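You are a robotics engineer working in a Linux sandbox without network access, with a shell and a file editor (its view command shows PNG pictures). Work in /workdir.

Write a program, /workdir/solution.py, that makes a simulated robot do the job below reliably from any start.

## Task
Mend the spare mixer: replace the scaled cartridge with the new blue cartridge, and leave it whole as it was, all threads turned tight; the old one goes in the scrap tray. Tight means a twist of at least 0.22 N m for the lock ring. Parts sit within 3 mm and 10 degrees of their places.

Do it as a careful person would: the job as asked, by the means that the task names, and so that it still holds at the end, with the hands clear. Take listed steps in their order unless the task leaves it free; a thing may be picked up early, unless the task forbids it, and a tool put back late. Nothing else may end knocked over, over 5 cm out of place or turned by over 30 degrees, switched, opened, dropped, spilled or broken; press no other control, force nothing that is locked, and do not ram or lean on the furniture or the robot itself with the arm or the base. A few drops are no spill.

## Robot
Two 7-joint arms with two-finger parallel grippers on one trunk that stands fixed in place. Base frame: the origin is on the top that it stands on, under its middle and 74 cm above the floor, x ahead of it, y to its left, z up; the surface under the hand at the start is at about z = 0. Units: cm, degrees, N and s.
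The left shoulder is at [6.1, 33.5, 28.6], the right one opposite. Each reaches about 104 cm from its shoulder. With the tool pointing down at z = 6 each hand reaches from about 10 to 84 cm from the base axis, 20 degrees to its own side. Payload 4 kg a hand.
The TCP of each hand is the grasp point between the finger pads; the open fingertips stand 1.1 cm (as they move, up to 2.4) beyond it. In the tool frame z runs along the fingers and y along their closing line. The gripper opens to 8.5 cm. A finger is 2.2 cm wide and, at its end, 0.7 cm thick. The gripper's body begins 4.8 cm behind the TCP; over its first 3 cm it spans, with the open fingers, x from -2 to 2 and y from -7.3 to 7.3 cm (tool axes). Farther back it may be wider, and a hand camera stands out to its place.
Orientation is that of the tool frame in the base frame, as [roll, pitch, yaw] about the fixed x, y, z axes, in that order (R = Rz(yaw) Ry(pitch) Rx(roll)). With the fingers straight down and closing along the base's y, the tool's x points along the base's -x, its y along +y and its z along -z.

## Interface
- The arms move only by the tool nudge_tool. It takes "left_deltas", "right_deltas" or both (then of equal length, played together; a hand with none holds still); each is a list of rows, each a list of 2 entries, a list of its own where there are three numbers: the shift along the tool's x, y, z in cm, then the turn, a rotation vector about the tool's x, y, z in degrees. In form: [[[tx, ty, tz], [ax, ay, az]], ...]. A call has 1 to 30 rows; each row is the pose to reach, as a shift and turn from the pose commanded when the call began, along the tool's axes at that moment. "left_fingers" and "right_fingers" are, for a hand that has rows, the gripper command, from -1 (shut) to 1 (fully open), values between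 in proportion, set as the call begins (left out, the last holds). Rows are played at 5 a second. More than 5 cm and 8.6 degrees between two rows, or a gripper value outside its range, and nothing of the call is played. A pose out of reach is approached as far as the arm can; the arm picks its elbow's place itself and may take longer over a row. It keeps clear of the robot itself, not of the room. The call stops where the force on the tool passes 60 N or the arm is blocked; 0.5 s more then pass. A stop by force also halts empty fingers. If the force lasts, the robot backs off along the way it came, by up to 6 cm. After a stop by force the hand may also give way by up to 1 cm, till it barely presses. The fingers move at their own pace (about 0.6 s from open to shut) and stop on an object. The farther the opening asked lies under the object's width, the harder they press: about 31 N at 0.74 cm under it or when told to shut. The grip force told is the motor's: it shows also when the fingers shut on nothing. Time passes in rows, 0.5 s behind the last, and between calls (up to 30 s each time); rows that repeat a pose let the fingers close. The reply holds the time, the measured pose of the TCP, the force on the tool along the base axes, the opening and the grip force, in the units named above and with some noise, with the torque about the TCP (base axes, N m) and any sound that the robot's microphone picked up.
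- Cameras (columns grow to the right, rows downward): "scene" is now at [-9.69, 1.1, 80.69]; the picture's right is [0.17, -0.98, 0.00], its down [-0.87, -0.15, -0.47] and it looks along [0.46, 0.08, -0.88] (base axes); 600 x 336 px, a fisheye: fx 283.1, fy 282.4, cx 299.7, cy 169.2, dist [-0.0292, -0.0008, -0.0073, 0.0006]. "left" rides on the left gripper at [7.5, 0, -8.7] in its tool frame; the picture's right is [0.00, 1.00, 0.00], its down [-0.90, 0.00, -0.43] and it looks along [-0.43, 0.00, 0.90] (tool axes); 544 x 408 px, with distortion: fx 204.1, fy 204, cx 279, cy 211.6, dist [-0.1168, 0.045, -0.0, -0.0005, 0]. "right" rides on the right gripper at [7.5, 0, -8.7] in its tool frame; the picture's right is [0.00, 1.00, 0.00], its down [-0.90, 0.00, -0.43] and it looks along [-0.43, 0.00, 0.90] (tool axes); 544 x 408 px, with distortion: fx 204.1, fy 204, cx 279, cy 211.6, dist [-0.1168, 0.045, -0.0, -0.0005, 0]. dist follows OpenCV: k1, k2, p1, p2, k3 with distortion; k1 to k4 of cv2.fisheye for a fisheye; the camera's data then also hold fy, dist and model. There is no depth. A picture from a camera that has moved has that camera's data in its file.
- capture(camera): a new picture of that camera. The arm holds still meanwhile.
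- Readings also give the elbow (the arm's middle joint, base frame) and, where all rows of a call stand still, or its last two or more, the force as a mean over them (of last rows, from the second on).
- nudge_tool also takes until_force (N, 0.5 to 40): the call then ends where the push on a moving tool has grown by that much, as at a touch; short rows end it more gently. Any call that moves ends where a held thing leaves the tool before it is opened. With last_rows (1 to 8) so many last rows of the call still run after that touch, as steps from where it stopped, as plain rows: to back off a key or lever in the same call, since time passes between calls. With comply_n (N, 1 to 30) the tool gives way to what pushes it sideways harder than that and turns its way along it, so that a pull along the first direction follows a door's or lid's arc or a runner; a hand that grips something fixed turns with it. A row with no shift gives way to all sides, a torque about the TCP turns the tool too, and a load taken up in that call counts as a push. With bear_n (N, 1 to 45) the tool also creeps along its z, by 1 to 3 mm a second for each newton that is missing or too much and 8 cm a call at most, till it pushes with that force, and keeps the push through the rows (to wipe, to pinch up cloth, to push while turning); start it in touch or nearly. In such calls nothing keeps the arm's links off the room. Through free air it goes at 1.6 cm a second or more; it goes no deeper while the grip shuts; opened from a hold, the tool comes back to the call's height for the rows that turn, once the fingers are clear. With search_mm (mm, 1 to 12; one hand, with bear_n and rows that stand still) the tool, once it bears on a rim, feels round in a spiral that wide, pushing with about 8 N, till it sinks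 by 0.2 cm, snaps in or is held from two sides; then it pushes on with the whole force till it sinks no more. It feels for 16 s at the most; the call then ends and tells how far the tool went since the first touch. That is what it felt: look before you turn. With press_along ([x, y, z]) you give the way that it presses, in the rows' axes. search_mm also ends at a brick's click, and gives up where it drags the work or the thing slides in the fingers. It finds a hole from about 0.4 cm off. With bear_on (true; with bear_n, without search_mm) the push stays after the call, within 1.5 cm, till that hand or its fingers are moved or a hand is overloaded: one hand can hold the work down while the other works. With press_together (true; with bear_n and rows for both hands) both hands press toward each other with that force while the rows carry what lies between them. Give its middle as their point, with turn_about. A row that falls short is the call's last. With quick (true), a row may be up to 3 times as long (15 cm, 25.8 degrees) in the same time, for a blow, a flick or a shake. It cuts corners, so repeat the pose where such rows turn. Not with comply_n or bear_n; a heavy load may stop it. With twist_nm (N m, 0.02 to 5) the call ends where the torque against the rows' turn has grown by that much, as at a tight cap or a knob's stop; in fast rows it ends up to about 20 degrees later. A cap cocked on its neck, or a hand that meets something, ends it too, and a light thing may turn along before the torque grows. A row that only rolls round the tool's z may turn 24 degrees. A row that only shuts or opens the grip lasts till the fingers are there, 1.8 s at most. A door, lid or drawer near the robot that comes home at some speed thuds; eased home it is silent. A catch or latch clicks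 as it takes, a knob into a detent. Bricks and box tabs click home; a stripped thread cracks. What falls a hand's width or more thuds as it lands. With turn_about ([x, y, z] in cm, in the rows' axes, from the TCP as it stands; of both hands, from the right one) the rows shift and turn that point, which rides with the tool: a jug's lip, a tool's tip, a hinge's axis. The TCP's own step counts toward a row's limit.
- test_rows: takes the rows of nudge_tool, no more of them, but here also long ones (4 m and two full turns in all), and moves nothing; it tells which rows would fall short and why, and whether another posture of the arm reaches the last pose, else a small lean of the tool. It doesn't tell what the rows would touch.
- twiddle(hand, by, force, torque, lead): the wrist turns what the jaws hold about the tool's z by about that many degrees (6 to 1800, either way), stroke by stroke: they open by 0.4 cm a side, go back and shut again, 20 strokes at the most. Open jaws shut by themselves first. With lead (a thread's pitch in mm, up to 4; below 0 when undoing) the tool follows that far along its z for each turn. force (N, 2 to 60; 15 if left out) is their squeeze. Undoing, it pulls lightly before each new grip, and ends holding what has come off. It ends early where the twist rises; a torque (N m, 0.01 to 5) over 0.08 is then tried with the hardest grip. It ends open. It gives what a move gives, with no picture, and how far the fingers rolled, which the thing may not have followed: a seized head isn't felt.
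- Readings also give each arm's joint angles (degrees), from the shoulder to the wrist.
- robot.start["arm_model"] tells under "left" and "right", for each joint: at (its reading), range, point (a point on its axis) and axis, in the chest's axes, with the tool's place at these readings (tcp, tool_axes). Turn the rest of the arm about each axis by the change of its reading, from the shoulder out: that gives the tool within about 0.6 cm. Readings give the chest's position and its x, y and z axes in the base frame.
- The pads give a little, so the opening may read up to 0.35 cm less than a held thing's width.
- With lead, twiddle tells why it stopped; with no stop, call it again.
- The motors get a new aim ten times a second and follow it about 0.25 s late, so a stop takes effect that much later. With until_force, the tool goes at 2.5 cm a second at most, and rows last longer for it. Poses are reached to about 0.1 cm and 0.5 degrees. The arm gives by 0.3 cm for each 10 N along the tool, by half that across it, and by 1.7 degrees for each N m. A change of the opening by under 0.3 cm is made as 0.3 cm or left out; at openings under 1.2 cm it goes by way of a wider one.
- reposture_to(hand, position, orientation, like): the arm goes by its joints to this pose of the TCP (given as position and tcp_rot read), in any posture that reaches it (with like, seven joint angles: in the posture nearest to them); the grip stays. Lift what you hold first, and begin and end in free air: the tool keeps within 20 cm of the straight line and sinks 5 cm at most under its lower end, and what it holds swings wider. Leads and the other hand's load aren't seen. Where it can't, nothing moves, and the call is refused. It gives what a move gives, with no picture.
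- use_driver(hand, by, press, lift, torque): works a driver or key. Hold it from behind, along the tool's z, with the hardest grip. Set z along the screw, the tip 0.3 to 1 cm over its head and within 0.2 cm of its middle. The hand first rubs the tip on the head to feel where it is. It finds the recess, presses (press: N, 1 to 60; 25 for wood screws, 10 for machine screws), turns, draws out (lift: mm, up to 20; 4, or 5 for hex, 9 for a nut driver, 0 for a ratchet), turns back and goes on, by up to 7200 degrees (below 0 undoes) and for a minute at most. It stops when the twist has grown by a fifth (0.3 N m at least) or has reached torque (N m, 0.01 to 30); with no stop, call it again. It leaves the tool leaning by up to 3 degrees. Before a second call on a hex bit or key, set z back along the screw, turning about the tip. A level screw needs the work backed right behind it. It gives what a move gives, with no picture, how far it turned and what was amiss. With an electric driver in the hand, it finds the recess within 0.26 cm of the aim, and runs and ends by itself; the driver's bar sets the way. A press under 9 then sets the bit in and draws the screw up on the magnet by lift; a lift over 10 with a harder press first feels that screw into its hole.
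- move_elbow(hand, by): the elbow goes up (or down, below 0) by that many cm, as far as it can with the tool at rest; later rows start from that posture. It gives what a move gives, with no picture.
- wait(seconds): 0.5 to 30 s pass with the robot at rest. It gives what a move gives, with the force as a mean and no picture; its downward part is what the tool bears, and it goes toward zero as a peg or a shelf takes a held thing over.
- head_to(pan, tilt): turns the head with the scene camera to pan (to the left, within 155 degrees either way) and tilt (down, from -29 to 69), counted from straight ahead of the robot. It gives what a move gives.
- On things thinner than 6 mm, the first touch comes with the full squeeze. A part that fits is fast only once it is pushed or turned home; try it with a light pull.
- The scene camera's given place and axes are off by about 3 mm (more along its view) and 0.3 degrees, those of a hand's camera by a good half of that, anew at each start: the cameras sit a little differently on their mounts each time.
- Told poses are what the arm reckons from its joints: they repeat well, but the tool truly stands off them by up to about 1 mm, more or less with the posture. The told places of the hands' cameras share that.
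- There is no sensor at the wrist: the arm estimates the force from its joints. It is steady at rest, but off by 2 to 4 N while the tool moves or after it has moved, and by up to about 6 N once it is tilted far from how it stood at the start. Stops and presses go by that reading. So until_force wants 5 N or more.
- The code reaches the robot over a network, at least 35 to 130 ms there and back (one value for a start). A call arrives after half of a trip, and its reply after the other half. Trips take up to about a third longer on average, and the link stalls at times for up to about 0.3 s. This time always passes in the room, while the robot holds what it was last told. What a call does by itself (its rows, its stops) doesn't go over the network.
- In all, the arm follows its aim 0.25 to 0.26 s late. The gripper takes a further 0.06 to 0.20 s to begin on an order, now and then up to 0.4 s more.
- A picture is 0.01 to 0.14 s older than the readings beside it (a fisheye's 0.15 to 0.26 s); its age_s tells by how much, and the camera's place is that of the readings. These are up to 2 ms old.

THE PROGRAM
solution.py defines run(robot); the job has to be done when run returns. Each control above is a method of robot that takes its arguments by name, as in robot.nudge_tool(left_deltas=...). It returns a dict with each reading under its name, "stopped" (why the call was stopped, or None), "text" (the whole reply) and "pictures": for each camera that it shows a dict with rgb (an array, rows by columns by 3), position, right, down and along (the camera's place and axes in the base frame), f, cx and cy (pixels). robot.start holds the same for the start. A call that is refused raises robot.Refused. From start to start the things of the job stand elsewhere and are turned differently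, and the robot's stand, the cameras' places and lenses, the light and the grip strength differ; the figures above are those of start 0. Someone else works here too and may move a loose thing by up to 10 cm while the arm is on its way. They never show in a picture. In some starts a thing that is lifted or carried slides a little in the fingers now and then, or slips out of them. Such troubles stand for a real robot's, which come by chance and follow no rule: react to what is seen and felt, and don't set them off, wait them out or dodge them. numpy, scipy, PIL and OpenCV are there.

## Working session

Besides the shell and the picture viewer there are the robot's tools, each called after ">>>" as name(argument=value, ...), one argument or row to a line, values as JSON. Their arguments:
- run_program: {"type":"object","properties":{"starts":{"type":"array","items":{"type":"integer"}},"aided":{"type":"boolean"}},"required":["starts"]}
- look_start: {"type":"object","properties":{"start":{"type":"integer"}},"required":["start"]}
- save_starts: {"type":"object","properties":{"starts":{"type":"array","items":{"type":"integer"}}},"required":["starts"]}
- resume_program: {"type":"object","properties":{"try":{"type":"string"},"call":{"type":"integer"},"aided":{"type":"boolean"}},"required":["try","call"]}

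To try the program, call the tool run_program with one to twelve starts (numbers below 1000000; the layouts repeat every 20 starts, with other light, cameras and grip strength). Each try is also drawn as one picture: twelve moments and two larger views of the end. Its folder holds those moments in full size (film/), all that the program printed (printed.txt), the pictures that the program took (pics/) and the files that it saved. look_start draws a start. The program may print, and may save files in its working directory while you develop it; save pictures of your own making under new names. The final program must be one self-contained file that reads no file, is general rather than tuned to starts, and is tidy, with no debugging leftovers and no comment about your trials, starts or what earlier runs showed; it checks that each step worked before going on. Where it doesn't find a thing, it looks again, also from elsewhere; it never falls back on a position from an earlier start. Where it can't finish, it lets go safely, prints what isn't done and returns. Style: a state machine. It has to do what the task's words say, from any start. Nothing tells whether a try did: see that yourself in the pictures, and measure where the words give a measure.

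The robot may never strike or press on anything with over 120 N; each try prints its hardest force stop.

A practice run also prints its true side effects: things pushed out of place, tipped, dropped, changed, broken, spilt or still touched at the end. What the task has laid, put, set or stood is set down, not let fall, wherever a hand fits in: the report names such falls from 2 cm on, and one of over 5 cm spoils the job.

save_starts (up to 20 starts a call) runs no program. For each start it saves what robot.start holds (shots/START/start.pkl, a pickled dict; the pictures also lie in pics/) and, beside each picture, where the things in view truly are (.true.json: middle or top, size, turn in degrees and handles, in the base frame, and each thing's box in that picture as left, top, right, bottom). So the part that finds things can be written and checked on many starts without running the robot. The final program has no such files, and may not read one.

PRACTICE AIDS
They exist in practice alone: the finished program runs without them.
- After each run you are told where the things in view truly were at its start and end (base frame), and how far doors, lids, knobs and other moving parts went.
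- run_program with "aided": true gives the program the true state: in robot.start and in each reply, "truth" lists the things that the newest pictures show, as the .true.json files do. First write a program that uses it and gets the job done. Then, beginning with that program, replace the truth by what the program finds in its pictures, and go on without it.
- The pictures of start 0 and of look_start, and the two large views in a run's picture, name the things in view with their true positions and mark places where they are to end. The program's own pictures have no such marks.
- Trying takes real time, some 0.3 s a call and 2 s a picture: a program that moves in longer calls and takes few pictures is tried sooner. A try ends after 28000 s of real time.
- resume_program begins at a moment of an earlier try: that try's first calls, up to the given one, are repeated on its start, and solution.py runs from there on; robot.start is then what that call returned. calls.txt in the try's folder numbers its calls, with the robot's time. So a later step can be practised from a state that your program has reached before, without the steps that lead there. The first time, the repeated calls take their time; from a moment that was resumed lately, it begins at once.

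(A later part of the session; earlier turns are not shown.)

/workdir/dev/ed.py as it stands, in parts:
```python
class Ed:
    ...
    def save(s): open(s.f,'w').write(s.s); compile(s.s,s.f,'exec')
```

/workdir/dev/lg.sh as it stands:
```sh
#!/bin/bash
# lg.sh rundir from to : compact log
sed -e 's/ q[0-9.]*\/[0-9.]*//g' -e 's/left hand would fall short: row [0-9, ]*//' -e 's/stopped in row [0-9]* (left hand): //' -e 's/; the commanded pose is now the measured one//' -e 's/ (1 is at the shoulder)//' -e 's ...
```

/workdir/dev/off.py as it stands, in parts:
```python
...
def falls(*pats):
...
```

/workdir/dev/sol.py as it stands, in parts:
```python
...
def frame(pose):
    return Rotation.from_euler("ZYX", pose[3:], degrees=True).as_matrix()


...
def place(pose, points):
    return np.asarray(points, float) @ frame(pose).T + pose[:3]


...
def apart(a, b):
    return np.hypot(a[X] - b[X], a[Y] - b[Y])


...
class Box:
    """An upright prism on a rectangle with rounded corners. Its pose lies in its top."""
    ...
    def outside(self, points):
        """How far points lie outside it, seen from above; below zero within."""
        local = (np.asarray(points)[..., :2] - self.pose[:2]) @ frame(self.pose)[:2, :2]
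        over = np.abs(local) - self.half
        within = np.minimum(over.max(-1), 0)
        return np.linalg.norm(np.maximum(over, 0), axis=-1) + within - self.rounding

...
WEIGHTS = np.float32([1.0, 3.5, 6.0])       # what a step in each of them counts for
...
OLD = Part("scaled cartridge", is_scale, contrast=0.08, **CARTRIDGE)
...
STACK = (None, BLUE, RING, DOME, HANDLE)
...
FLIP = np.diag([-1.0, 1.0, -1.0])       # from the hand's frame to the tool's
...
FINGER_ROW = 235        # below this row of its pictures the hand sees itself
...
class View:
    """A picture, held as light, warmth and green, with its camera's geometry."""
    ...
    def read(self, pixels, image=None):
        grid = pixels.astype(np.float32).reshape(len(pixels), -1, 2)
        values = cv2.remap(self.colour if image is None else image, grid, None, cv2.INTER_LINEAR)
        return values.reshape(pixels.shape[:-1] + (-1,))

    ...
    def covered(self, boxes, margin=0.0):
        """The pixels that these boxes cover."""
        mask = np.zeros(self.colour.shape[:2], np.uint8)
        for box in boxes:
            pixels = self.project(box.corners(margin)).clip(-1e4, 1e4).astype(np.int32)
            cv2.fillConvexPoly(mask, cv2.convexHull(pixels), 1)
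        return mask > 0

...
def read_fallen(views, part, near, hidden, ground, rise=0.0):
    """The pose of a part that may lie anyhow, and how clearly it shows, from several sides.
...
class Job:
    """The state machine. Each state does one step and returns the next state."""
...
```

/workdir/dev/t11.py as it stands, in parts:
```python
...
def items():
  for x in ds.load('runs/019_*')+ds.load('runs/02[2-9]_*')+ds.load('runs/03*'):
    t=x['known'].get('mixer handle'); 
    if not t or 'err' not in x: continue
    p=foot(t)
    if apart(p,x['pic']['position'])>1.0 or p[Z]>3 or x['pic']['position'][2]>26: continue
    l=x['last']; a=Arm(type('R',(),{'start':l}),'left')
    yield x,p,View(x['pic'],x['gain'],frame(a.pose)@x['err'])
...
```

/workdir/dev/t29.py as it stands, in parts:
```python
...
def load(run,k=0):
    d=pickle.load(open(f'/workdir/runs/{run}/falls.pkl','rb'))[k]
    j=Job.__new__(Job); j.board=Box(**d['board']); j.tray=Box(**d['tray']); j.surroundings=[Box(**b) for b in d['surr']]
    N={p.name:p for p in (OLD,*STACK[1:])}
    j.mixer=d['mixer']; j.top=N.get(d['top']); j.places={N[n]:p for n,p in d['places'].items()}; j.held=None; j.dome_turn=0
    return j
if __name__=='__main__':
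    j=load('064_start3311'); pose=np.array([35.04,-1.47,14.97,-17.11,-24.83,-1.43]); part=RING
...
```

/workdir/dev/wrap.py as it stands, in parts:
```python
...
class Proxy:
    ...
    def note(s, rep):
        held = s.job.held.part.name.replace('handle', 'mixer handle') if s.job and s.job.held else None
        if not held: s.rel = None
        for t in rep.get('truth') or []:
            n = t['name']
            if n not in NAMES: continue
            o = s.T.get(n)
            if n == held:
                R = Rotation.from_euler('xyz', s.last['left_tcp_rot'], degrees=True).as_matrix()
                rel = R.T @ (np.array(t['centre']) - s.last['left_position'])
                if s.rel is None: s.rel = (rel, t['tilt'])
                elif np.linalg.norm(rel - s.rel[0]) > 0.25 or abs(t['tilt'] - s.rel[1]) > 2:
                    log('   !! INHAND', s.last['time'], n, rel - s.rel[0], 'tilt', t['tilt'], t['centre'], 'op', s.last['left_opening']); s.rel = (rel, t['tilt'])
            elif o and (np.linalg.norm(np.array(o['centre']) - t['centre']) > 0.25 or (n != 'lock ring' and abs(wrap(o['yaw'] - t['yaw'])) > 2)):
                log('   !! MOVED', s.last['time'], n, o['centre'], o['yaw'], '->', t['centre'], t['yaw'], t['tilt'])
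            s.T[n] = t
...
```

```bash
cd /workdir; n=$(dev/lg.sh 065_start115 1 3000 190 | grep -n "INJECT handle" | tail -1 | cut -d: -f1); dev/lg.sh 065_start115 $n $((n+42)) 200; echo; sed -n '/RETRIEVE call 806/,/RETRIEVE call 1375/p' runs/065_start115/log.txt | grep unreach | sed -e 's/.*row [0-9]*: //' -e 's/; short.*//' | sort | uniq -c; echo; dev/lg.sh 065_start110 1 3000 190 | sed -n '/RETRIEVE call 42/,/TAKE_OFF call 780/p' | head -30
```

```text
 INJECT handle [ 1.22 0.57 23.64]
 heard 1282.9 thud
 !! INHAND 1282.9 mixer handle [21.13 15.92 20.82] tilt 90 [56.8, 29.6, 1.3] op 4.39
 ## put_on: the handle has slipped
RECOVER call 799 t 1284.5 dome cover
INSPECT call 803 t 1289.8 dome cover
 look_into_mixer [35.11 8.5 0. 90.61 0. 0. ] dome cover err [0.02 0.07] -0.4 tilt 0
RETRIEVE call 806 t 1295.5 dome cover
 fallen handle [53.27 28.72 1.66 37.94 8.08 87.04] 0.054 3.0
 fallen handle [53.25 28.68 1.68 37.95 8.73 87.83] 0.052 3.0
 fallen handle [ 49.09 27.76 1.74 276.02 8.2 91.38] 0.061 3.7
 fallen handle [ 49.31 18.45 1.76 86.22 8.35 -96.5 ] 0.062 3.7
 unreachable (row 3: joint 4 at its end; short by 8.3 cm and 15.0 degrees; no clear posture reaches 
    (+130)
 fallen handle [ 6.87 24.75 3.56 79.42 17.83 100.34] -0.076 2.4
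 fallen handle [ -3. 27.41 1.86 0.58 22.21 -15.16] -0.006 2.3
 straighten [32.3, 6.8, -6.9, 98.9, 0.8, 74.5, 110.6] -> [33.1, 6.8, -6.1, 98.9, 0.8, 74.6, 20.8] 6.2 []
 unreachable (row 2: the arm would meet the robot's body; short by 3.1 cm and 16.0 degrees; no clear posture reaches 
    (+20)
 fallen handle [ 3. 1.9 3.82 235.57 0.85 -174.91] 0.005 3.5
 fallen handle [ 3.22 0.33 4.74 218.25 10.59 169.5 ] 0.01 3.3
 fallen handle [ 31.44 11.19 17.67 -1.43 4.25 173.5 ] -0.0 4.1
 fallen handle [31.75 11.56 15.99 -5.91 15.57 92.43] 0.0 4.2
 search handle [ 49.31 18.45 1.76 86.22 8.35 -96.5 ] TRUE [[56.8, 29.6, 1.3], -142.0, 90]
 stands_ready False
 touch 2.56 lowest 1.72
 drag handle [ 48.31 20.89 6.88 119.9 0. -0.2 ] believed [ 49.31 20.95 1.76 86.22 8.35 -96.5 ] TRUE [[56.8, 29.6, 1.3], -142.0, 90]
INSPECT call 1080 t 1520.8 dome cover
 straighten [-18.2, 19.2, -74.6, 97.7, 19.1, 77.7, 0.4] -> [27.2, 6.9, -12.8, 98.8, 1.7, 74.5, 19.7] 4.1 []
 look_into_mixer [35.03 8.52 0. 90.76 0. 0. ] dome cover err [0.05 0.09] -0.2 tilt 0
RETRIEVE call 1086 t 1530.6 dome cover
 fallen handle [53.29 28.69 1.67 38.13 8.79 86.11] 0.046 3.2
 fallen handle [53.23 28.74 1.68 37.3 7.98 90.22] 0.046 3.1
 unreachable (row 2: the arm would meet the robot's body; short by 11.1 cm and 28.0 degrees; no clear posture reaches the l
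    (+141)
 fallen handle [ 2.32 29.44 0.37 -35.32 -4.35 -3.96] 0.0 1.8
 fallen handle [ 2.95 22.54 0. 103.1 0. 0. ] 0.0 1.7
 straighten [-115.3, -8.1, -145.9, 98.3, -4.6, 75.1, 120.2] -> [27.3, 7.0, -12.8, 98.8, 1.7, 74.5, 19.6] 8.2 []
 fallen handle [53.31 28.79 1.72 37.33 6.97 89.97] 0.046 4.0
 fallen handle [53.28 28.78 1.76 37.6 8.07 90.12] 0.044 4.0
 unreachable (row 2: the arm would meet the robot's body; short by 2.7 cm and 14.0 degrees; no clear posture reaches 
    (+21)
 fallen handle [ 3.24 1.94 3.41 239.5 -0.28 -178.44] 0.009 3.3

     57 joint 4 at its end (1 is at the shoulder)
      4 joint 4, 7 at its end (1 is at the shoulder)
    255 the arm would meet the robot's body

RETRIEVE call 42 t 61.4 dome cover
 unreachable (row 3: joint 4 at its end; short by 2.8 cm and 0.0 degrees; another posture of the arm reach
    (+8)
 fallen handle [ 15.64 11.72 2.44 9.72 4.23 -94.62] 0.081 3.4
 fallen handle [ 15.66 11.85 2.42 9.15 6.82 -88.84] 0.081 3.2
 unreachable (row 2: the arm would meet the robot's body; short by 2.8 cm and 15.0 degrees; no clear posture reaches 
    (+20)
 fallen handle [ 3.47 1.58 0.87 255.86 -5.54 5.96] 0.008 3.0
 fallen handle [ 3.43 0.66 3.65 217.79 6.64 170.2 ] 0.01 3.0
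 unreachable (row 3: joint 4 at its end; short by 23.4 cm and 42.0 degrees; no clear posture reaches th
    (+118)
 fallen handle [13.29 22.86 1.37 95.85 -1.85 84.49] -0.055 2.8
 fallen handle [ 16.99 20.85 2.67 85.37 15.89 -96.76] -0.017 2.7
 unreachable (row 2: the arm would meet the robot's body; short by 5.3 cm and 16.0 degrees; no clear posture reaches the la
    (+124)
 fallen handle [ 14.19 23.79 2.54 100.69 3.71 100.98] -0.081 2.4
 fallen handle [13.22 19.39 1.4 95.88 -1.52 82.89] -0.012 2.3
 straighten [-104.4, -8.4, -146.7, 98.0, -4.7, 74.9, 138.7] -> [41.3, 7.3, -10.0, 98.3, 1.3, 74.6, 8.8] 8.3 []
 unreachable (row 2: the arm would meet the robot's body; short by 10.8 cm and 31.0 degrees; no clear posture reaches the l
    (+137)
 fallen handle [ 12.86 31.26 1.94 269.6 11.84 -89.86] -0.058 2.6
 fallen handle [ 12.96 31.34 1.87 269.99 12.21 -86.75] -0.058 2.4
 unreachable (row 1: the arm would meet the robot's body; short by 31.2 cm and 29.0 degrees; another posture of the arm 
    (+128)
 straighten [24.7, 8.9, -29.7, 97.6, 4.7, 74.8, 94.4] -> [43.3, 7.0, -7.6, 98.6, 0.9, 74.3, 8.7] 6.1 []
 fallen handle [ 29.84 -2.84 15.76 105.13 6.38 90.02] 0.0 4.3
 fallen handle [ 29.36 5.42 15.53 288.21 11.05 87.79] 0.0 4.2
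 search handle [ 15.66 11.85 2.42 9.15 6.82 -88.84] TRUE [[18.6, 13.8, 2.3], -170.0, 90]
 stands_ready False
 grab handle [18.91 14.19 3.52 18. 0. -0. ] [-3.84 -1.25 -1. ] 0.68
```

```bash
cd /workdir/dev; cat > t31.py <<'E'
import pickle,sys,numpy as np,cv2
from sol import *
from PIL import Image
np.set_printoptions(precision=2,suppress=True)
run=sys.argv[1]; ks=[int(a) for a in sys.argv[2:]]
F=pickle.load(open(f'/workdir/runs/{run}/falls.pkl','rb')); D=pickle.load(open(f'/workdir/runs/{run}/data.pkl','rb'))
for i,f in enumerate(F): print(i,f['part'],f['idx'],f['n'],f['near'][:2])
rows=[]
for k in ks:
    f=F[k]; ims=[D[i]['pic']['rgb'][:260] for i in range(f['idx'],f['idx']+f['n'])][:3]
    rows.append(np.hstack(ims+[np.zeros_like(ims[0])]*(3-len(ims))))
if rows: Image.fromarray(np.vstack(rows)).save('/tmp/f.png')
E
python3 t31.py 065_start115 | tail -26
```

```text
9 dome cover 105 5 [35.09  8.48]
10 dome cover 112 5 [24.38 -2.03]
11 handle 129 4 [56.09 27.69]
12 handle 129 4 [56.79 29.63]
13 handle 135 5 [47.61 25.96]
14 handle 135 5 [48.   24.31]
15 handle 140 3 [11.61 28.19]
16 handle 140 3 [ 8.84 27.54]
17 handle 149 4 [ 5.85 -0.99]
18 handle 149 4 [ 1.22 -0.92]
19 handle 154 5 [38.83  9.03]
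20 handle 154 5 [34.67 10.95]
21 handle 161 4 [57.21 28.75]
22 handle 161 4 [56.8 29.6]
23 handle 167 2 [ 9.19 31.41]
24 handle 167 2 [ 5.02 27.65]
25 handle 170 5 [52.4  28.25]
26 handle 170 5 [56.83 29.65]
27 handle 180 4 [ 4.45 -0.45]
28 handle 180 4 [ 1.57 -0.97]
29 handle 185 5 [49.47 23.44]
30 handle 185 5 [47.95 26.88]
31 handle 192 5 [53.97 27.2 ]
32 handle 192 5 [56.78 29.63]
33 handle 198 5 [52.56 28.87]
34 handle 198 5 [48.38 29.73]
```

```bash
cd /workdir/dev; python3 t31.py 065_start115 11 13 25 > /dev/null; ls -t t2*.py fall.py | head -12; cat fall.py | head -60
```

```text
t29.py
t28.py
t27.py
t26.py
t25.py
t24.py
t22.py
t23.py
t21.py
t20.py
fall.py
t2.py
from sol import *
# An outline is a row of short strokes as (one end, other end, normal, least, most):
# a stroke shows while the normal's share along the line of sight lies between these two.
def strokes(points, normals, least, most=2.0):
    count = len(points) - 1
    normals = np.broadcast_to(normals, (count, 3))
    return np.c_[points[:-1], points[1:], normals, np.tile((least, most), (count, 1))]

def rim(radius, z, rise, least=-0.5, count=20):
    points = arc(radius, z, -180 / count, 360 + 180 / count, count + 1)[:, :3]
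    normals = arc(np.cos(np.radians(rise)), np.sin(np.radians(rise)), count=count)[:, :3]
    return strokes(points, normals, least)

def flank(low, high, count=24):
    steps = int(np.hypot(*np.subtract(high, low)) / 0.7) + 1
    rise = np.arctan2(low[0] - high[0], high[1] - low[1])
    ends = zip(arc(*low, count=count)[:, :3], arc(*high, count=count)[:, :3],
               arc(np.cos(rise), np.sin(rise), count=count)[:, :3])
    return np.vstack([strokes(np.linspace(a, b, steps + 1), normal, -0.11, 0.11) for a, b, normal in ends])

def ridge(start, end, normal, least=-0.5):
    steps = int(np.linalg.norm(np.subtract(end, start)) / 0.7) + 1
    return strokes(np.linspace(start, end, steps + 1), normal / np.linalg.norm(normal), least)

CART = np.vstack([rim(1.75, 0, -45), flank((1.75, 0), (1.75, 3.6)), rim(1.75, 3.6, 45), flank((1.25, 3.7), (1.25, 4.9)),
                  rim(1.25, 4.9, 45, -0.3), flank((0.53, 5.0), (0.53, 6.8)), rim(0.55, 6.8, 45, -0.3, count=8)])
OUT = {
 'blue cartridge': CART, 'scaled cartridge': CART,
 'lock ring': np.vstack([rim(2.38, 0, -45), flank((2.4, 0), (2.4, 1.7)), rim(2.35, 1.7, 45), rim(1.3, 1.7, 90, 0.1), rim(1.3, 1.5, -110, 0.6), rim(2.15, 0, -90, 0.1)]),
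 'dome cover': np.vstack([rim(2.72, 0, -90, -0.3), rim(2.55, 0, -90, 0.1), rim(2.62, 1.9, 45, 0.0), rim(1.3, 2.9, 90, 0.1), rim(1.28, 2.85, 90, 0.1), rim(1.28, 2.8, -105, 0.75)]),
 'handle': np.vstack([rim(1.7, 0, -45), flank((1.7, 0), (1.7, 1.85)), rim(1.68, 1.9, 30), rim(0.55, 0, -90, 0.3, count=8),
      *(ridge((2.0, y, 1.87 - z), (8.4, y, 2.9 - z), (0, np.sign(y), 1 - 2 * (z > 0))) for y in (-0.75, 0.75) for z in (0, 0.6)),
      *(ridge((8.4, -0.75, 2.9 - z), (8.4, 0.75, 2.9 - z), (1, 0, 1 - 2 * (z > 0))) for z in (0, 0.6))]),
}
RESTS = {'blue cartridge': ((0, 0), (55, 0), (90, 0), (135, 0)), 'lock ring': ((0, 0), (35, 0), (90, 0), (145, 0), (180, 0)), 'handle': ((0, 0), (19, 0), (4, 180), (7, 90), (7, -90))}
RESTS['scaled cartridge'] = RESTS['blue cartridge']; RESTS['dome cover'] = RESTS['lock ring']
PAR = dict(tau=0.16, s0=0.45, n0=1500, spread=1.5, blur=0.8)
def edge_maps(view, hidden, reaches):
    colour = cv2.GaussianBlur(view.colour, (0, 0), PAR['blur']) * np.float32([1.0, 3.5, 6.0])
    dy, dx = np.gradient(colour, axis=(0, 1))
    slopes = np.array([np.linalg.norm(dy * np.cos(a) - dx * np.sin(a), axis=2) for a in np.float32(np.arange(8) * np.pi / 8)])
    top = slopes.max(0) + 1e-6
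    clear = np.tanh(top / PAR['tau']) * (slopes / top) ** 6
    unknown = view.covered(hidden, 0.2)
    unknown[FINGER_ROW:] = unknown[0] = unknown[:, 0] = unknown[:, -1] = True
    clear[:, unknown] = 0
    out = []
    for reach in reaches:
        k = cv2.getStructuringElement(cv2.MORPH_ELLIPSE, (2 * reach + 1,) * 2)
        m = np.array([cv2.GaussianBlur(cv2.dilate(c, k), (0, 0), 0.5 + 0.6 * reach) for c in clear]) - PAR['s0']
        m[:, unknown] = 0
        out.append(m)
    return out

def support(views, maps, outline, axes, centres):
    total, length = np.zeros((2, len(axes)))
    for view, edges in zip(views, maps):
        sight = np.einsum('mi,mij->mj', view.position - centres, axes)
        facing = sight / np.linalg.norm(sight, axis=1, keepdims=True) @ outline[:, 6:9].T
        which, stroke = np.nonzero((facing > outline[:, 9]) & (facing < outline[:, 10]))
```

View /tmp/f.png

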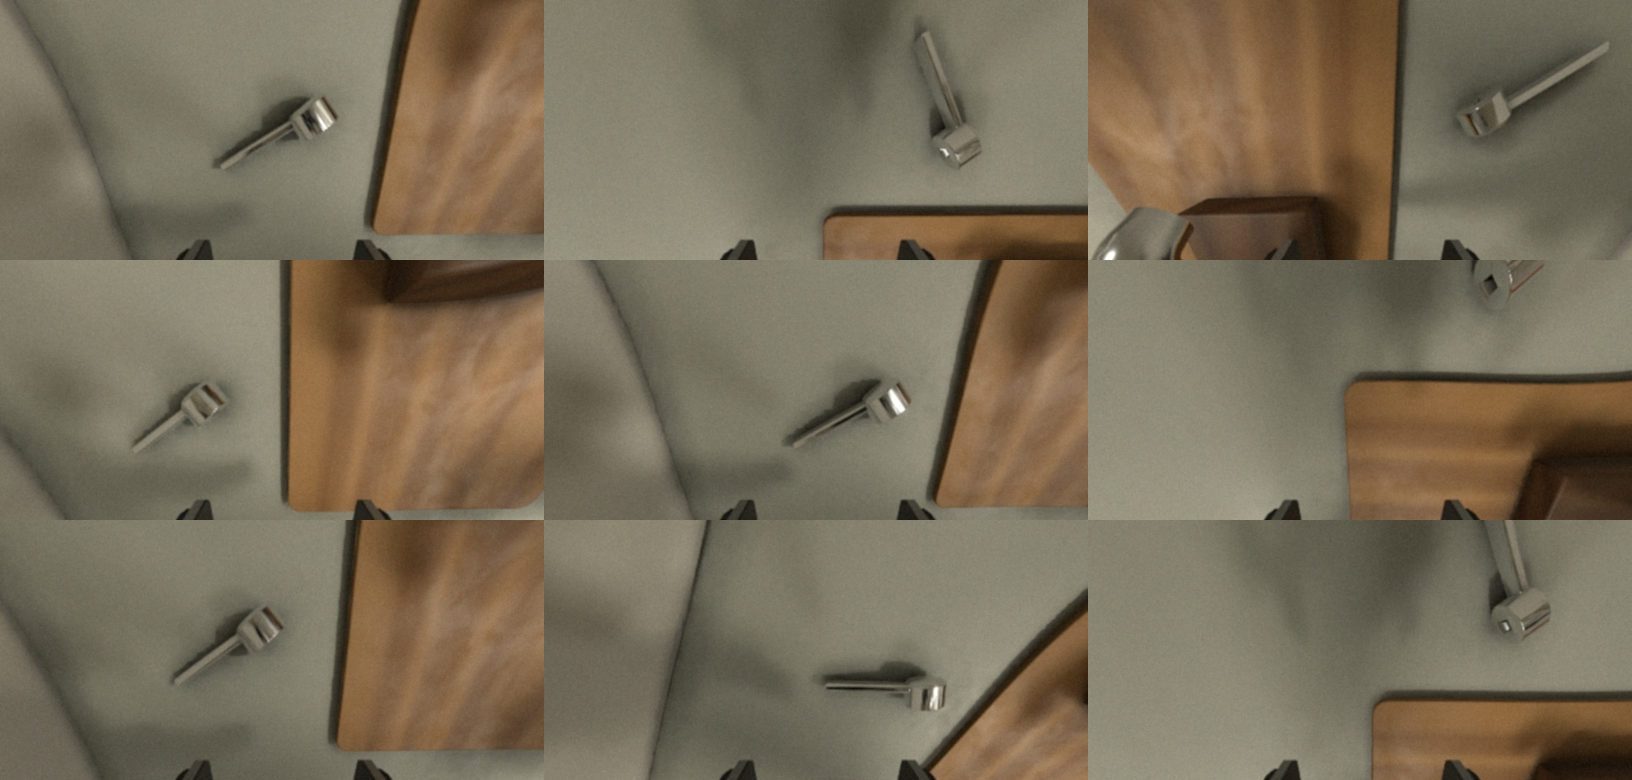

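```bash
cd /workdir/dev; nproc; free -g | head -2; cat > t32.py <<'E'
# gather the fallen-part readings of earlier runs, with the truth
import pickle,glob,numpy as np,os
out=[]
for f in sorted(glob.glob('/workdir/runs/0[4-6]*/falls.pkl')):
    try: F=pickle.load(open(f,'rb'))
    except Exception as e: print('bad',f,e); continue
    if not F or 'kind' in F[0]: continue
    D=pickle.load(open(f.replace('falls','data'),'rb')); seen=set()
    for k,r in enumerate(F):
        if r['idx'] in seen or not r['hidden']: continue
        seen.add(r['idx'])
        d=D[r['idx']:r['idx']+r['n']]
        t=d[-1]['known'].get(r['part'].replace('handle','mixer handle'))
        if t is None: continue
        out.append(dict(run=f.split('/')[-2],k=k,rec=r,pics=[(x['pic'],x['last']['left_tcp_rot']) for x in d],gain=d[-1]['gain'],err=d[-1]['err'],truth=t))
print(len(out))
import collections
from sol import *
c=collections.Counter()
for o in out:
    b=Box(**o['rec']['board']); t=np.array(o['truth']['centre'])
    o['near_true']=apart(t,o['rec']['near'])<7; o['off']=b.outside(t)>-1
    c[o['rec']['part'],bool(o['near_true']),bool(b.outside(o['rec']['near'])>-1)]+=1
for k in sorted(c): print(k,c[k])
pickle.dump(out,open('/tmp/falls_all.pkl','wb'))
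E
python3 t32.py; ls -la /tmp/falls_all.pkl
```

```text
2
               total        used        free      shared  buff/cache   available
Mem:               3           0           3           0           0           3
378
('blue cartridge', True, False) 13
('blue cartridge', True, True) 1
('dome cover', False, False) 4
('dome cover', False, True) 14
('dome cover', True, False) 36
('dome cover', True, True) 4
('handle', False, False) 12
('handle', False, True) 31
('handle', True, False) 82
('handle', True, True) 38
('lock ring', True, False) 78
('lock ring', True, True) 4
('scaled cartridge', True, False) 55
('scaled cartridge', True, True) 6
-rw-r--r-- 1 agent agent 1191838801 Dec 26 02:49 /tmp/falls_all.pkl
```

```bash
cd /workdir/dev; cat > t33.py <<'E'
import pickle,os,numpy as np
from sol import *
A=pickle.load(open('/tmp/falls_all.pkl','rb')); os.makedirs('/tmp/fr',exist_ok=True)
for i,o in enumerate(A):
    b=Box(**o['rec']['board']); o['edge']=float(b.outside(o['rec']['near']))
    pickle.dump(o,open(f'/tmp/fr/{i:03d}.pkl','wb'))
pickle.dump([(i,o['rec']['part'],bool(o['near_true']),o['edge'],o['run']) for i,o in enumerate(A)],open('/tmp/fr/index.pkl','wb'))
E
python3 t33.py; rm /tmp/falls_all.pkl
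cat > t34.py <<'E'
import os; os.environ['OMP_NUM_THREADS']=os.environ['OPENBLAS_NUM_THREADS']='1'
import pickle,sys,numpy as np,cv2
cv2.setNumThreads(1)
import sol
from sol import *
from multiprocessing import Pool
N={p.name:p for p in (OLD,*STACK[1:])}
CEN={'handle':(3.39,0,1.45),'blue cartridge':(-0.15,0,3.4),'scaled cartridge':(-0.15,0,3.4),'dome cover':(0,0,1.45),'lock ring':(0,0,0.85)}
G={}
def edge_maps(self, hidden, contrast):
    board,(factor,rim)=G['board'],G['v']
    down, right = np.gradient(cv2.GaussianBlur(self.colour, (0, 0), 0.8) * WEIGHTS, axis=(0, 1))
    slopes = np.array([np.linalg.norm(down * np.cos(heading) - right * np.sin(heading), axis=2)
                       for heading in np.arange(8, dtype=np.float32) * np.pi / 8])
    top = slopes.max(0) + 1e-6
    known = ~self.covered(hidden, 0.2)
    wood=self.covered([Box(board.pose,board.half,depth=1.0)],0.5)
    if rim:
        known&=~(wood&~self.covered([Box(board.pose,np.subtract(board.half,rim),depth=0)]))
    known[FINGER_ROW:] = known[0] = known[:, 0] = known[:, -1] = False
    edges = np.tanh(top / np.float32(contrast*np.where(wood,1,factor))) * (slopes / top) ** 6 * known
    maps = []
    for reach in (3, 2, 1):
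        disc = cv2.getStructuringElement(cv2.MORPH_ELLIPSE, (2 * reach + 1,) * 2)
        near = [cv2.GaussianBlur(cv2.dilate(edge, disc), (0, 0), 0.5 + 0.6 * reach) for edge in edges]
        maps.append((np.array(near) - 0.45) * known)
    return maps
def setup(i):
    o=pickle.load(open(f'/tmp/fr/{i:03d}.pkl','rb')); d=o['rec']
    j=Job.__new__(Job); j.board=Box(**d['board']); j.tray=Box(**d['tray']); j.mixer=d['mixer']
    views=[View(p,o['gain'],Rotation.from_euler('xyz',r,degrees=True).as_matrix()@FLIP@o['err']) for p,r in o['pics']]
    return o,d,j,views
def one(a):
    i,v=a; o,d,j,views=setup(i)
    G['board'],G['v']=j.board,v; View.edge_maps=edge_maps
    part=N[d['part']]
    pose,c=read_fallen(views,part,d['near'],[Box(**b) for b in d['hidden']],j.ground)
    err=np.linalg.norm(place(pose,CEN[part.name])-o['truth']['centre'])
    lean=np.degrees(np.arccos(np.clip(frame(pose)[2,2],-1,1)))
    return i,v,float(c),float(err),float(abs(lean-o['truth']['tilt']))
if __name__=='__main__':
    idx=pickle.load(open('/tmp/fr/index.pkl','rb'))
    sel=[r[0] for r in idx if r[3]>-1]
    V=eval(sys.argv[1])
    with Pool(2) as p: R=p.map(one,[(i,v) for v in V for i in sel],chunksize=4)
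    old=pickle.load(open('/tmp/fr/res.pkl','rb')) if os.path.exists('/tmp/fr/res.pkl') else []
    pickle.dump(old+R,open('/tmp/fr/res.pkl','wb'))
E
time python3 t34.py "[(1,0),(0.5,0)]"
```

```text
real	4m56.164s
user	9m32.663s
sys	0m4.825s
```

```bash
cd /workdir/dev; cat > t35.py <<'E'
import pickle,numpy as np,collections
np.set_printoptions(precision=2,suppress=True,linewidth=200)
idx={r[0]:r for r in pickle.load(open('/tmp/fr/index.pkl','rb'))}
R=pickle.load(open('/tmp/fr/res.pkl','rb'))
by=collections.defaultdict(list)
for r in R: by[r[1]].append(r)
for v,rs in by.items():
    print('==',v)
    for grp in (('handle',),('dome cover',),('lock ring','scaled cartridge','blue cartridge')):
        g=[r for r in rs if idx[r[0]][1] in grp]
        good=np.sort([r[2] for r in g if r[3]<0.8 and r[4]<15]); bad=np.sort([r[2] for r in g if not(r[3]<0.8 and r[4]<15)])[::-1]
        print(grp[0],'good',len(good),good[:14],'| bad',len(bad),bad[:12])
E
python3 t35.py; time python3 t34.py "[(0.5,0.6)]"; python3 t35.py | tail -4
```

```text
== (1, 0)
handle good 31 [0.03 0.05 0.05 0.05 0.05 0.07 0.07 0.08 0.09 0.1  0.12 0.13 0.13 0.13] | bad 38 [0.06 0.05 0.04 0.02 0.02 0.02 0.02 0.02 0.02 0.02 0.02 0.02]
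dome cover good 4 [0.08 0.22 0.3  0.35] | bad 14 [ 0.07  0.05  0.05  0.03  0.02  0.01  0.01  0.    0.   -0.   -0.   -0.  ]
lock ring good 11 [0.2  0.22 0.27 0.3  0.3  0.3  0.3  0.41 0.41 0.41 0.42] | bad 0 []
== (0.5, 0)
handle good 33 [0.13 0.2  0.2  0.21 0.21 0.21 0.21 0.21 0.22 0.22 0.22 0.23 0.23 0.23] | bad 36 [0.16 0.14 0.13 0.12 0.07 0.06 0.05 0.04 0.03 0.03 0.03 0.03]
dome cover good 4 [0.2  0.36 0.37 0.42] | bad 14 [0.1  0.1  0.08 0.08 0.08 0.07 0.04 0.04 0.04 0.03 0.02 0.02]
lock ring good 11 [0.22 0.26 0.32 0.35 0.37 0.37 0.37 0.43 0.48 0.48 0.49] | bad 0 []
== (0.5, 0.6)
handle good 32 [0.15 0.16 0.17 0.17 0.18 0.18 0.19 0.19 0.2  0.21 0.21 0.21 0.21 0.21] | bad 37 [0.18 0.17 0.14 0.13 0.12 0.08 0.06 0.06 0.05 0.05 0.04 0.03]
dome cover good 4 [0.17 0.29 0.32 0.35] | bad 14 [0.1  0.1  0.08 0.08 0.08 0.07 0.04 0.04 0.04 0.03 0.02 0.02]
lock ring good 11 [0.17 0.23 0.28 0.3  0.31 0.32 0.32 0.36 0.48 0.48 0.49] | bad 0 []
real	2m20.055s
user	4m32.094s
sys	0m3.310s
```

```bash
cd /workdir/dev; python3 - <<'E'
import pickle,numpy as np,collections
idx={r[0]:r for r in pickle.load(open('/tmp/fr/index.pkl','rb'))}
R=pickle.load(open('/tmp/fr/res.pkl','rb'))
T=collections.defaultdict(dict)
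for r in R: T[r[0]][r[1]]=r[2:]
for i,t in T.items():
    a,b=t[(1,0)],t[(0.5,0)]
    if (b[0]>0.065 and not(b[1]<0.8 and b[2]<15)) or (b[1]<0.8 and b[0]<0.21):
        o=pickle.load(open(f'/tmp/fr/{i:03d}.pkl','rb'))
        print(i,idx[i][1],idx[i][4],'edge %.1f'%idx[i][3],'near',o['rec']['near'][:2].round(1),'true',o['truth']['centre'],o['truth']['tilt'],'n',o['rec']['n'],'|',' | '.join('%.2f e%.1f l%.0f'%t[v] for v in t))
E
```

```text
65 handle 042_start15 edge -0.4 near [20.9 22.6] true [20.1, 20.3, 1.6] 36 n 5 | 0.17 e0.2 l0 | 0.21 e0.2 l1 | 0.16 e0.2 l2
156 handle 049_start11 edge 2.1 near [18.1  9.3] true [12.7, 11.8, 1.1] 176 n 5 | 0.08 e0.2 l0 | 0.21 e0.1 l8 | 0.21 e0.1 l8
190 handle 052_start122 edge 3.8 near [16.3 -0.6] true [11.7, -4.5, 1.1] 176 n 5 | -0.09 e1.2 l0 | 0.16 e0.6 l159 | 0.13 e0.3 l166
210 handle 052_start122 edge 4.0 near [16.  -0.2] true [11.7, -4.5, 1.1] 176 n 5 | -0.02 e0.7 l152 | 0.12 e0.5 l152 | 0.12 e0.5 l152
211 handle 052_start122 edge 3.0 near [49.6 21.9] true [11.7, -4.5, 1.1] 176 n 5 | 0.02 e46.6 l97 | 0.07 e43.7 l85 | 0.06 e47.5 l94
224 dome cover 052_start127 edge 12.9 near [ 7.3 -2. ] true [27.0, 32.0, -72.5] 180 n 4 | 0.03 e84.7 l92 | 0.10 e86.0 l91 | 0.10 e86.0 l91
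232 dome cover 052_start127 edge 12.9 near [ 7.3 -1.8] true [27.0, 32.0, -72.5] 180 n 4 | 0.02 e85.1 l96 | 0.07 e85.5 l88 | 0.07 e85.5 l88
234 dome cover 052_start127 edge 11.2 near [11.5 30.9] true [27.0, 32.0, -72.5] 180 n 3 | 0.00 e77.1 l89 | 0.08 e77.8 l66 | 0.08 e77.8 l66
236 dome cover 052_start127 edge 12.8 near [ 7.3 -1.7] true [27.0, 32.0, -72.5] 180 n 4 | 0.05 e86.0 l91 | 0.08 e86.0 l90 | 0.08 e86.0 l90
249 dome cover 052_start129 edge 0.8 near [ 14.6 -10.3] true [13.3, -9.7, 2.7] 90 n 5 | 0.08 e0.2 l1 | 0.20 e0.1 l1 | 0.17 e0.1 l1
250 dome cover 052_start129 edge 7.7 near [ 7.7 -1.9] true [13.3, -9.7, 2.7] 90 n 4 | 0.07 e11.6 l2 | 0.10 e11.3 l3 | 0.10 e11.3 l3
252 dome cover 052_start129 edge 4.0 near [ 11.4 -31.3] true [13.3, -9.7, 2.7] 90 n 2 | -0.00 e26.0 l11 | 0.08 e23.1 l1 | 0.08 e23.1 l1
305 handle 065_start108 edge 0.6 near [14.9 31.8] true [15.2, 30.8, 1.8] 88 n 4 | 0.19 e0.1 l2 | 0.21 e0.2 l2 | 0.19 e0.1 l2
307 handle 065_start108 edge 0.5 near [15.  31.5] true [15.2, 30.8, 1.8] 88 n 4 | 0.19 e0.2 l4 | 0.20 e0.1 l2 | 0.18 e0.1 l0
344 handle 065_start115 edge 0.9 near [47.6 26. ] true [56.8, 29.6, 1.3] 90 n 5 | 0.06 e10.3 l1 | 0.14 e10.2 l1 | 0.08 e13.0 l10
350 handle 065_start115 edge 5.7 near [52.4 28.2] true [56.8, 29.6, 1.3] 90 n 5 | 0.05 e0.1 l0 | 0.13 e0.2 l9 | 0.15 e0.1 l11
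352 handle 065_start115 edge 2.8 near [49.5 23.4] true [56.8, 29.6, 1.3] 90 n 5 | 0.05 e9.3 l4 | 0.13 e11.5 l4 | 0.14 e12.1 l5
353 handle 065_start115 edge 7.3 near [54.  27.2] true [56.8, 29.6, 1.3] 90 n 5 | 0.03 e0.1 l1 | 0.21 e0.1 l1 | 0.21 e0.1 l1
354 handle 065_start115 edge 5.9 near [52.6 28.9] true [56.8, 29.6, 1.3] 90 n 5 | 0.04 e8.4 l9 | 0.20 e0.1 l3 | 0.21 e0.1 l0
```

```bash
cd /workdir/dev; python3 - <<'E'
s=open('t34.py').read()
s=s.replace("board,(factor,rim)=G['board'],G['v']","board,(factor,margin,base)=G['board'],G['v']; rim=0")
s=s.replace("depth=1.0)],0.5)","depth=1.0)],margin)")
s=s.replace("(np.array(near) - 0.45) * known","(np.array(near) - np.float32(np.where(wood,0.45,base))) * known")
open('t34.py','w').write(s)
E
time python3 t34.py "[(0.5,1.5,0.45),(0.5,1.5,0.5),(0.4,1.5,0.55)]"; python3 t35.py | tail -12
```

```text
== (0.5, 1.5, 0.45)
handle good 33 [0.17 0.18 0.18 0.19 0.2  0.2  0.2  0.2  0.2  0.21 0.22 0.22 0.22 0.22] | bad 36 [0.13 0.12 0.12 0.09 0.08 0.06 0.05 0.04 0.03 0.03 0.03 0.03]
dome cover good 4 [0.19 0.34 0.35 0.4 ] | bad 14 [0.1  0.1  0.08 0.08 0.07 0.06 0.04 0.04 0.04 0.03 0.02 0.02]
lock ring good 11 [0.21 0.24 0.3  0.33 0.34 0.35 0.35 0.42 0.48 0.48 0.49] | bad 0 []
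== (0.5, 1.5, 0.5)
handle good 32 [0.14 0.16 0.16 0.17 0.17 0.18 0.18 0.18 0.18 0.19 0.19 0.19 0.19 0.2 ] | bad 37 [0.14 0.09 0.09 0.08 0.07 0.05 0.03 0.03 0.02 0.02 0.02 0.02]
dome cover good 4 [0.15 0.31 0.33 0.39] | bad 14 [0.09 0.07 0.06 0.05 0.05 0.03 0.03 0.03 0.01 0.01 0.01 0.01]
lock ring good 11 [0.21 0.23 0.28 0.31 0.32 0.32 0.32 0.4  0.43 0.43 0.44] | bad 0 []
== (0.4, 1.5, 0.55)
handle good 33 [0.13 0.14 0.15 0.16 0.16 0.17 0.17 0.18 0.18 0.19 0.19 0.19 0.19 0.19] | bad 36 [0.09 0.08 0.07 0.07 0.05 0.04 0.03 0.02 0.02 0.02 0.02 0.02]
dome cover good 4 [0.16 0.31 0.32 0.39] | bad 14 [0.08 0.06 0.05 0.03 0.02 0.02 0.02 0.02 0.01 0.01 0.01 0.01]
lock ring good 11 [0.2  0.22 0.26 0.3  0.3  0.3  0.31 0.39 0.39 0.39 0.4 ] | bad 0 []
real	7m38.192s
user	14m54.917s
sys	0m6.286s
```

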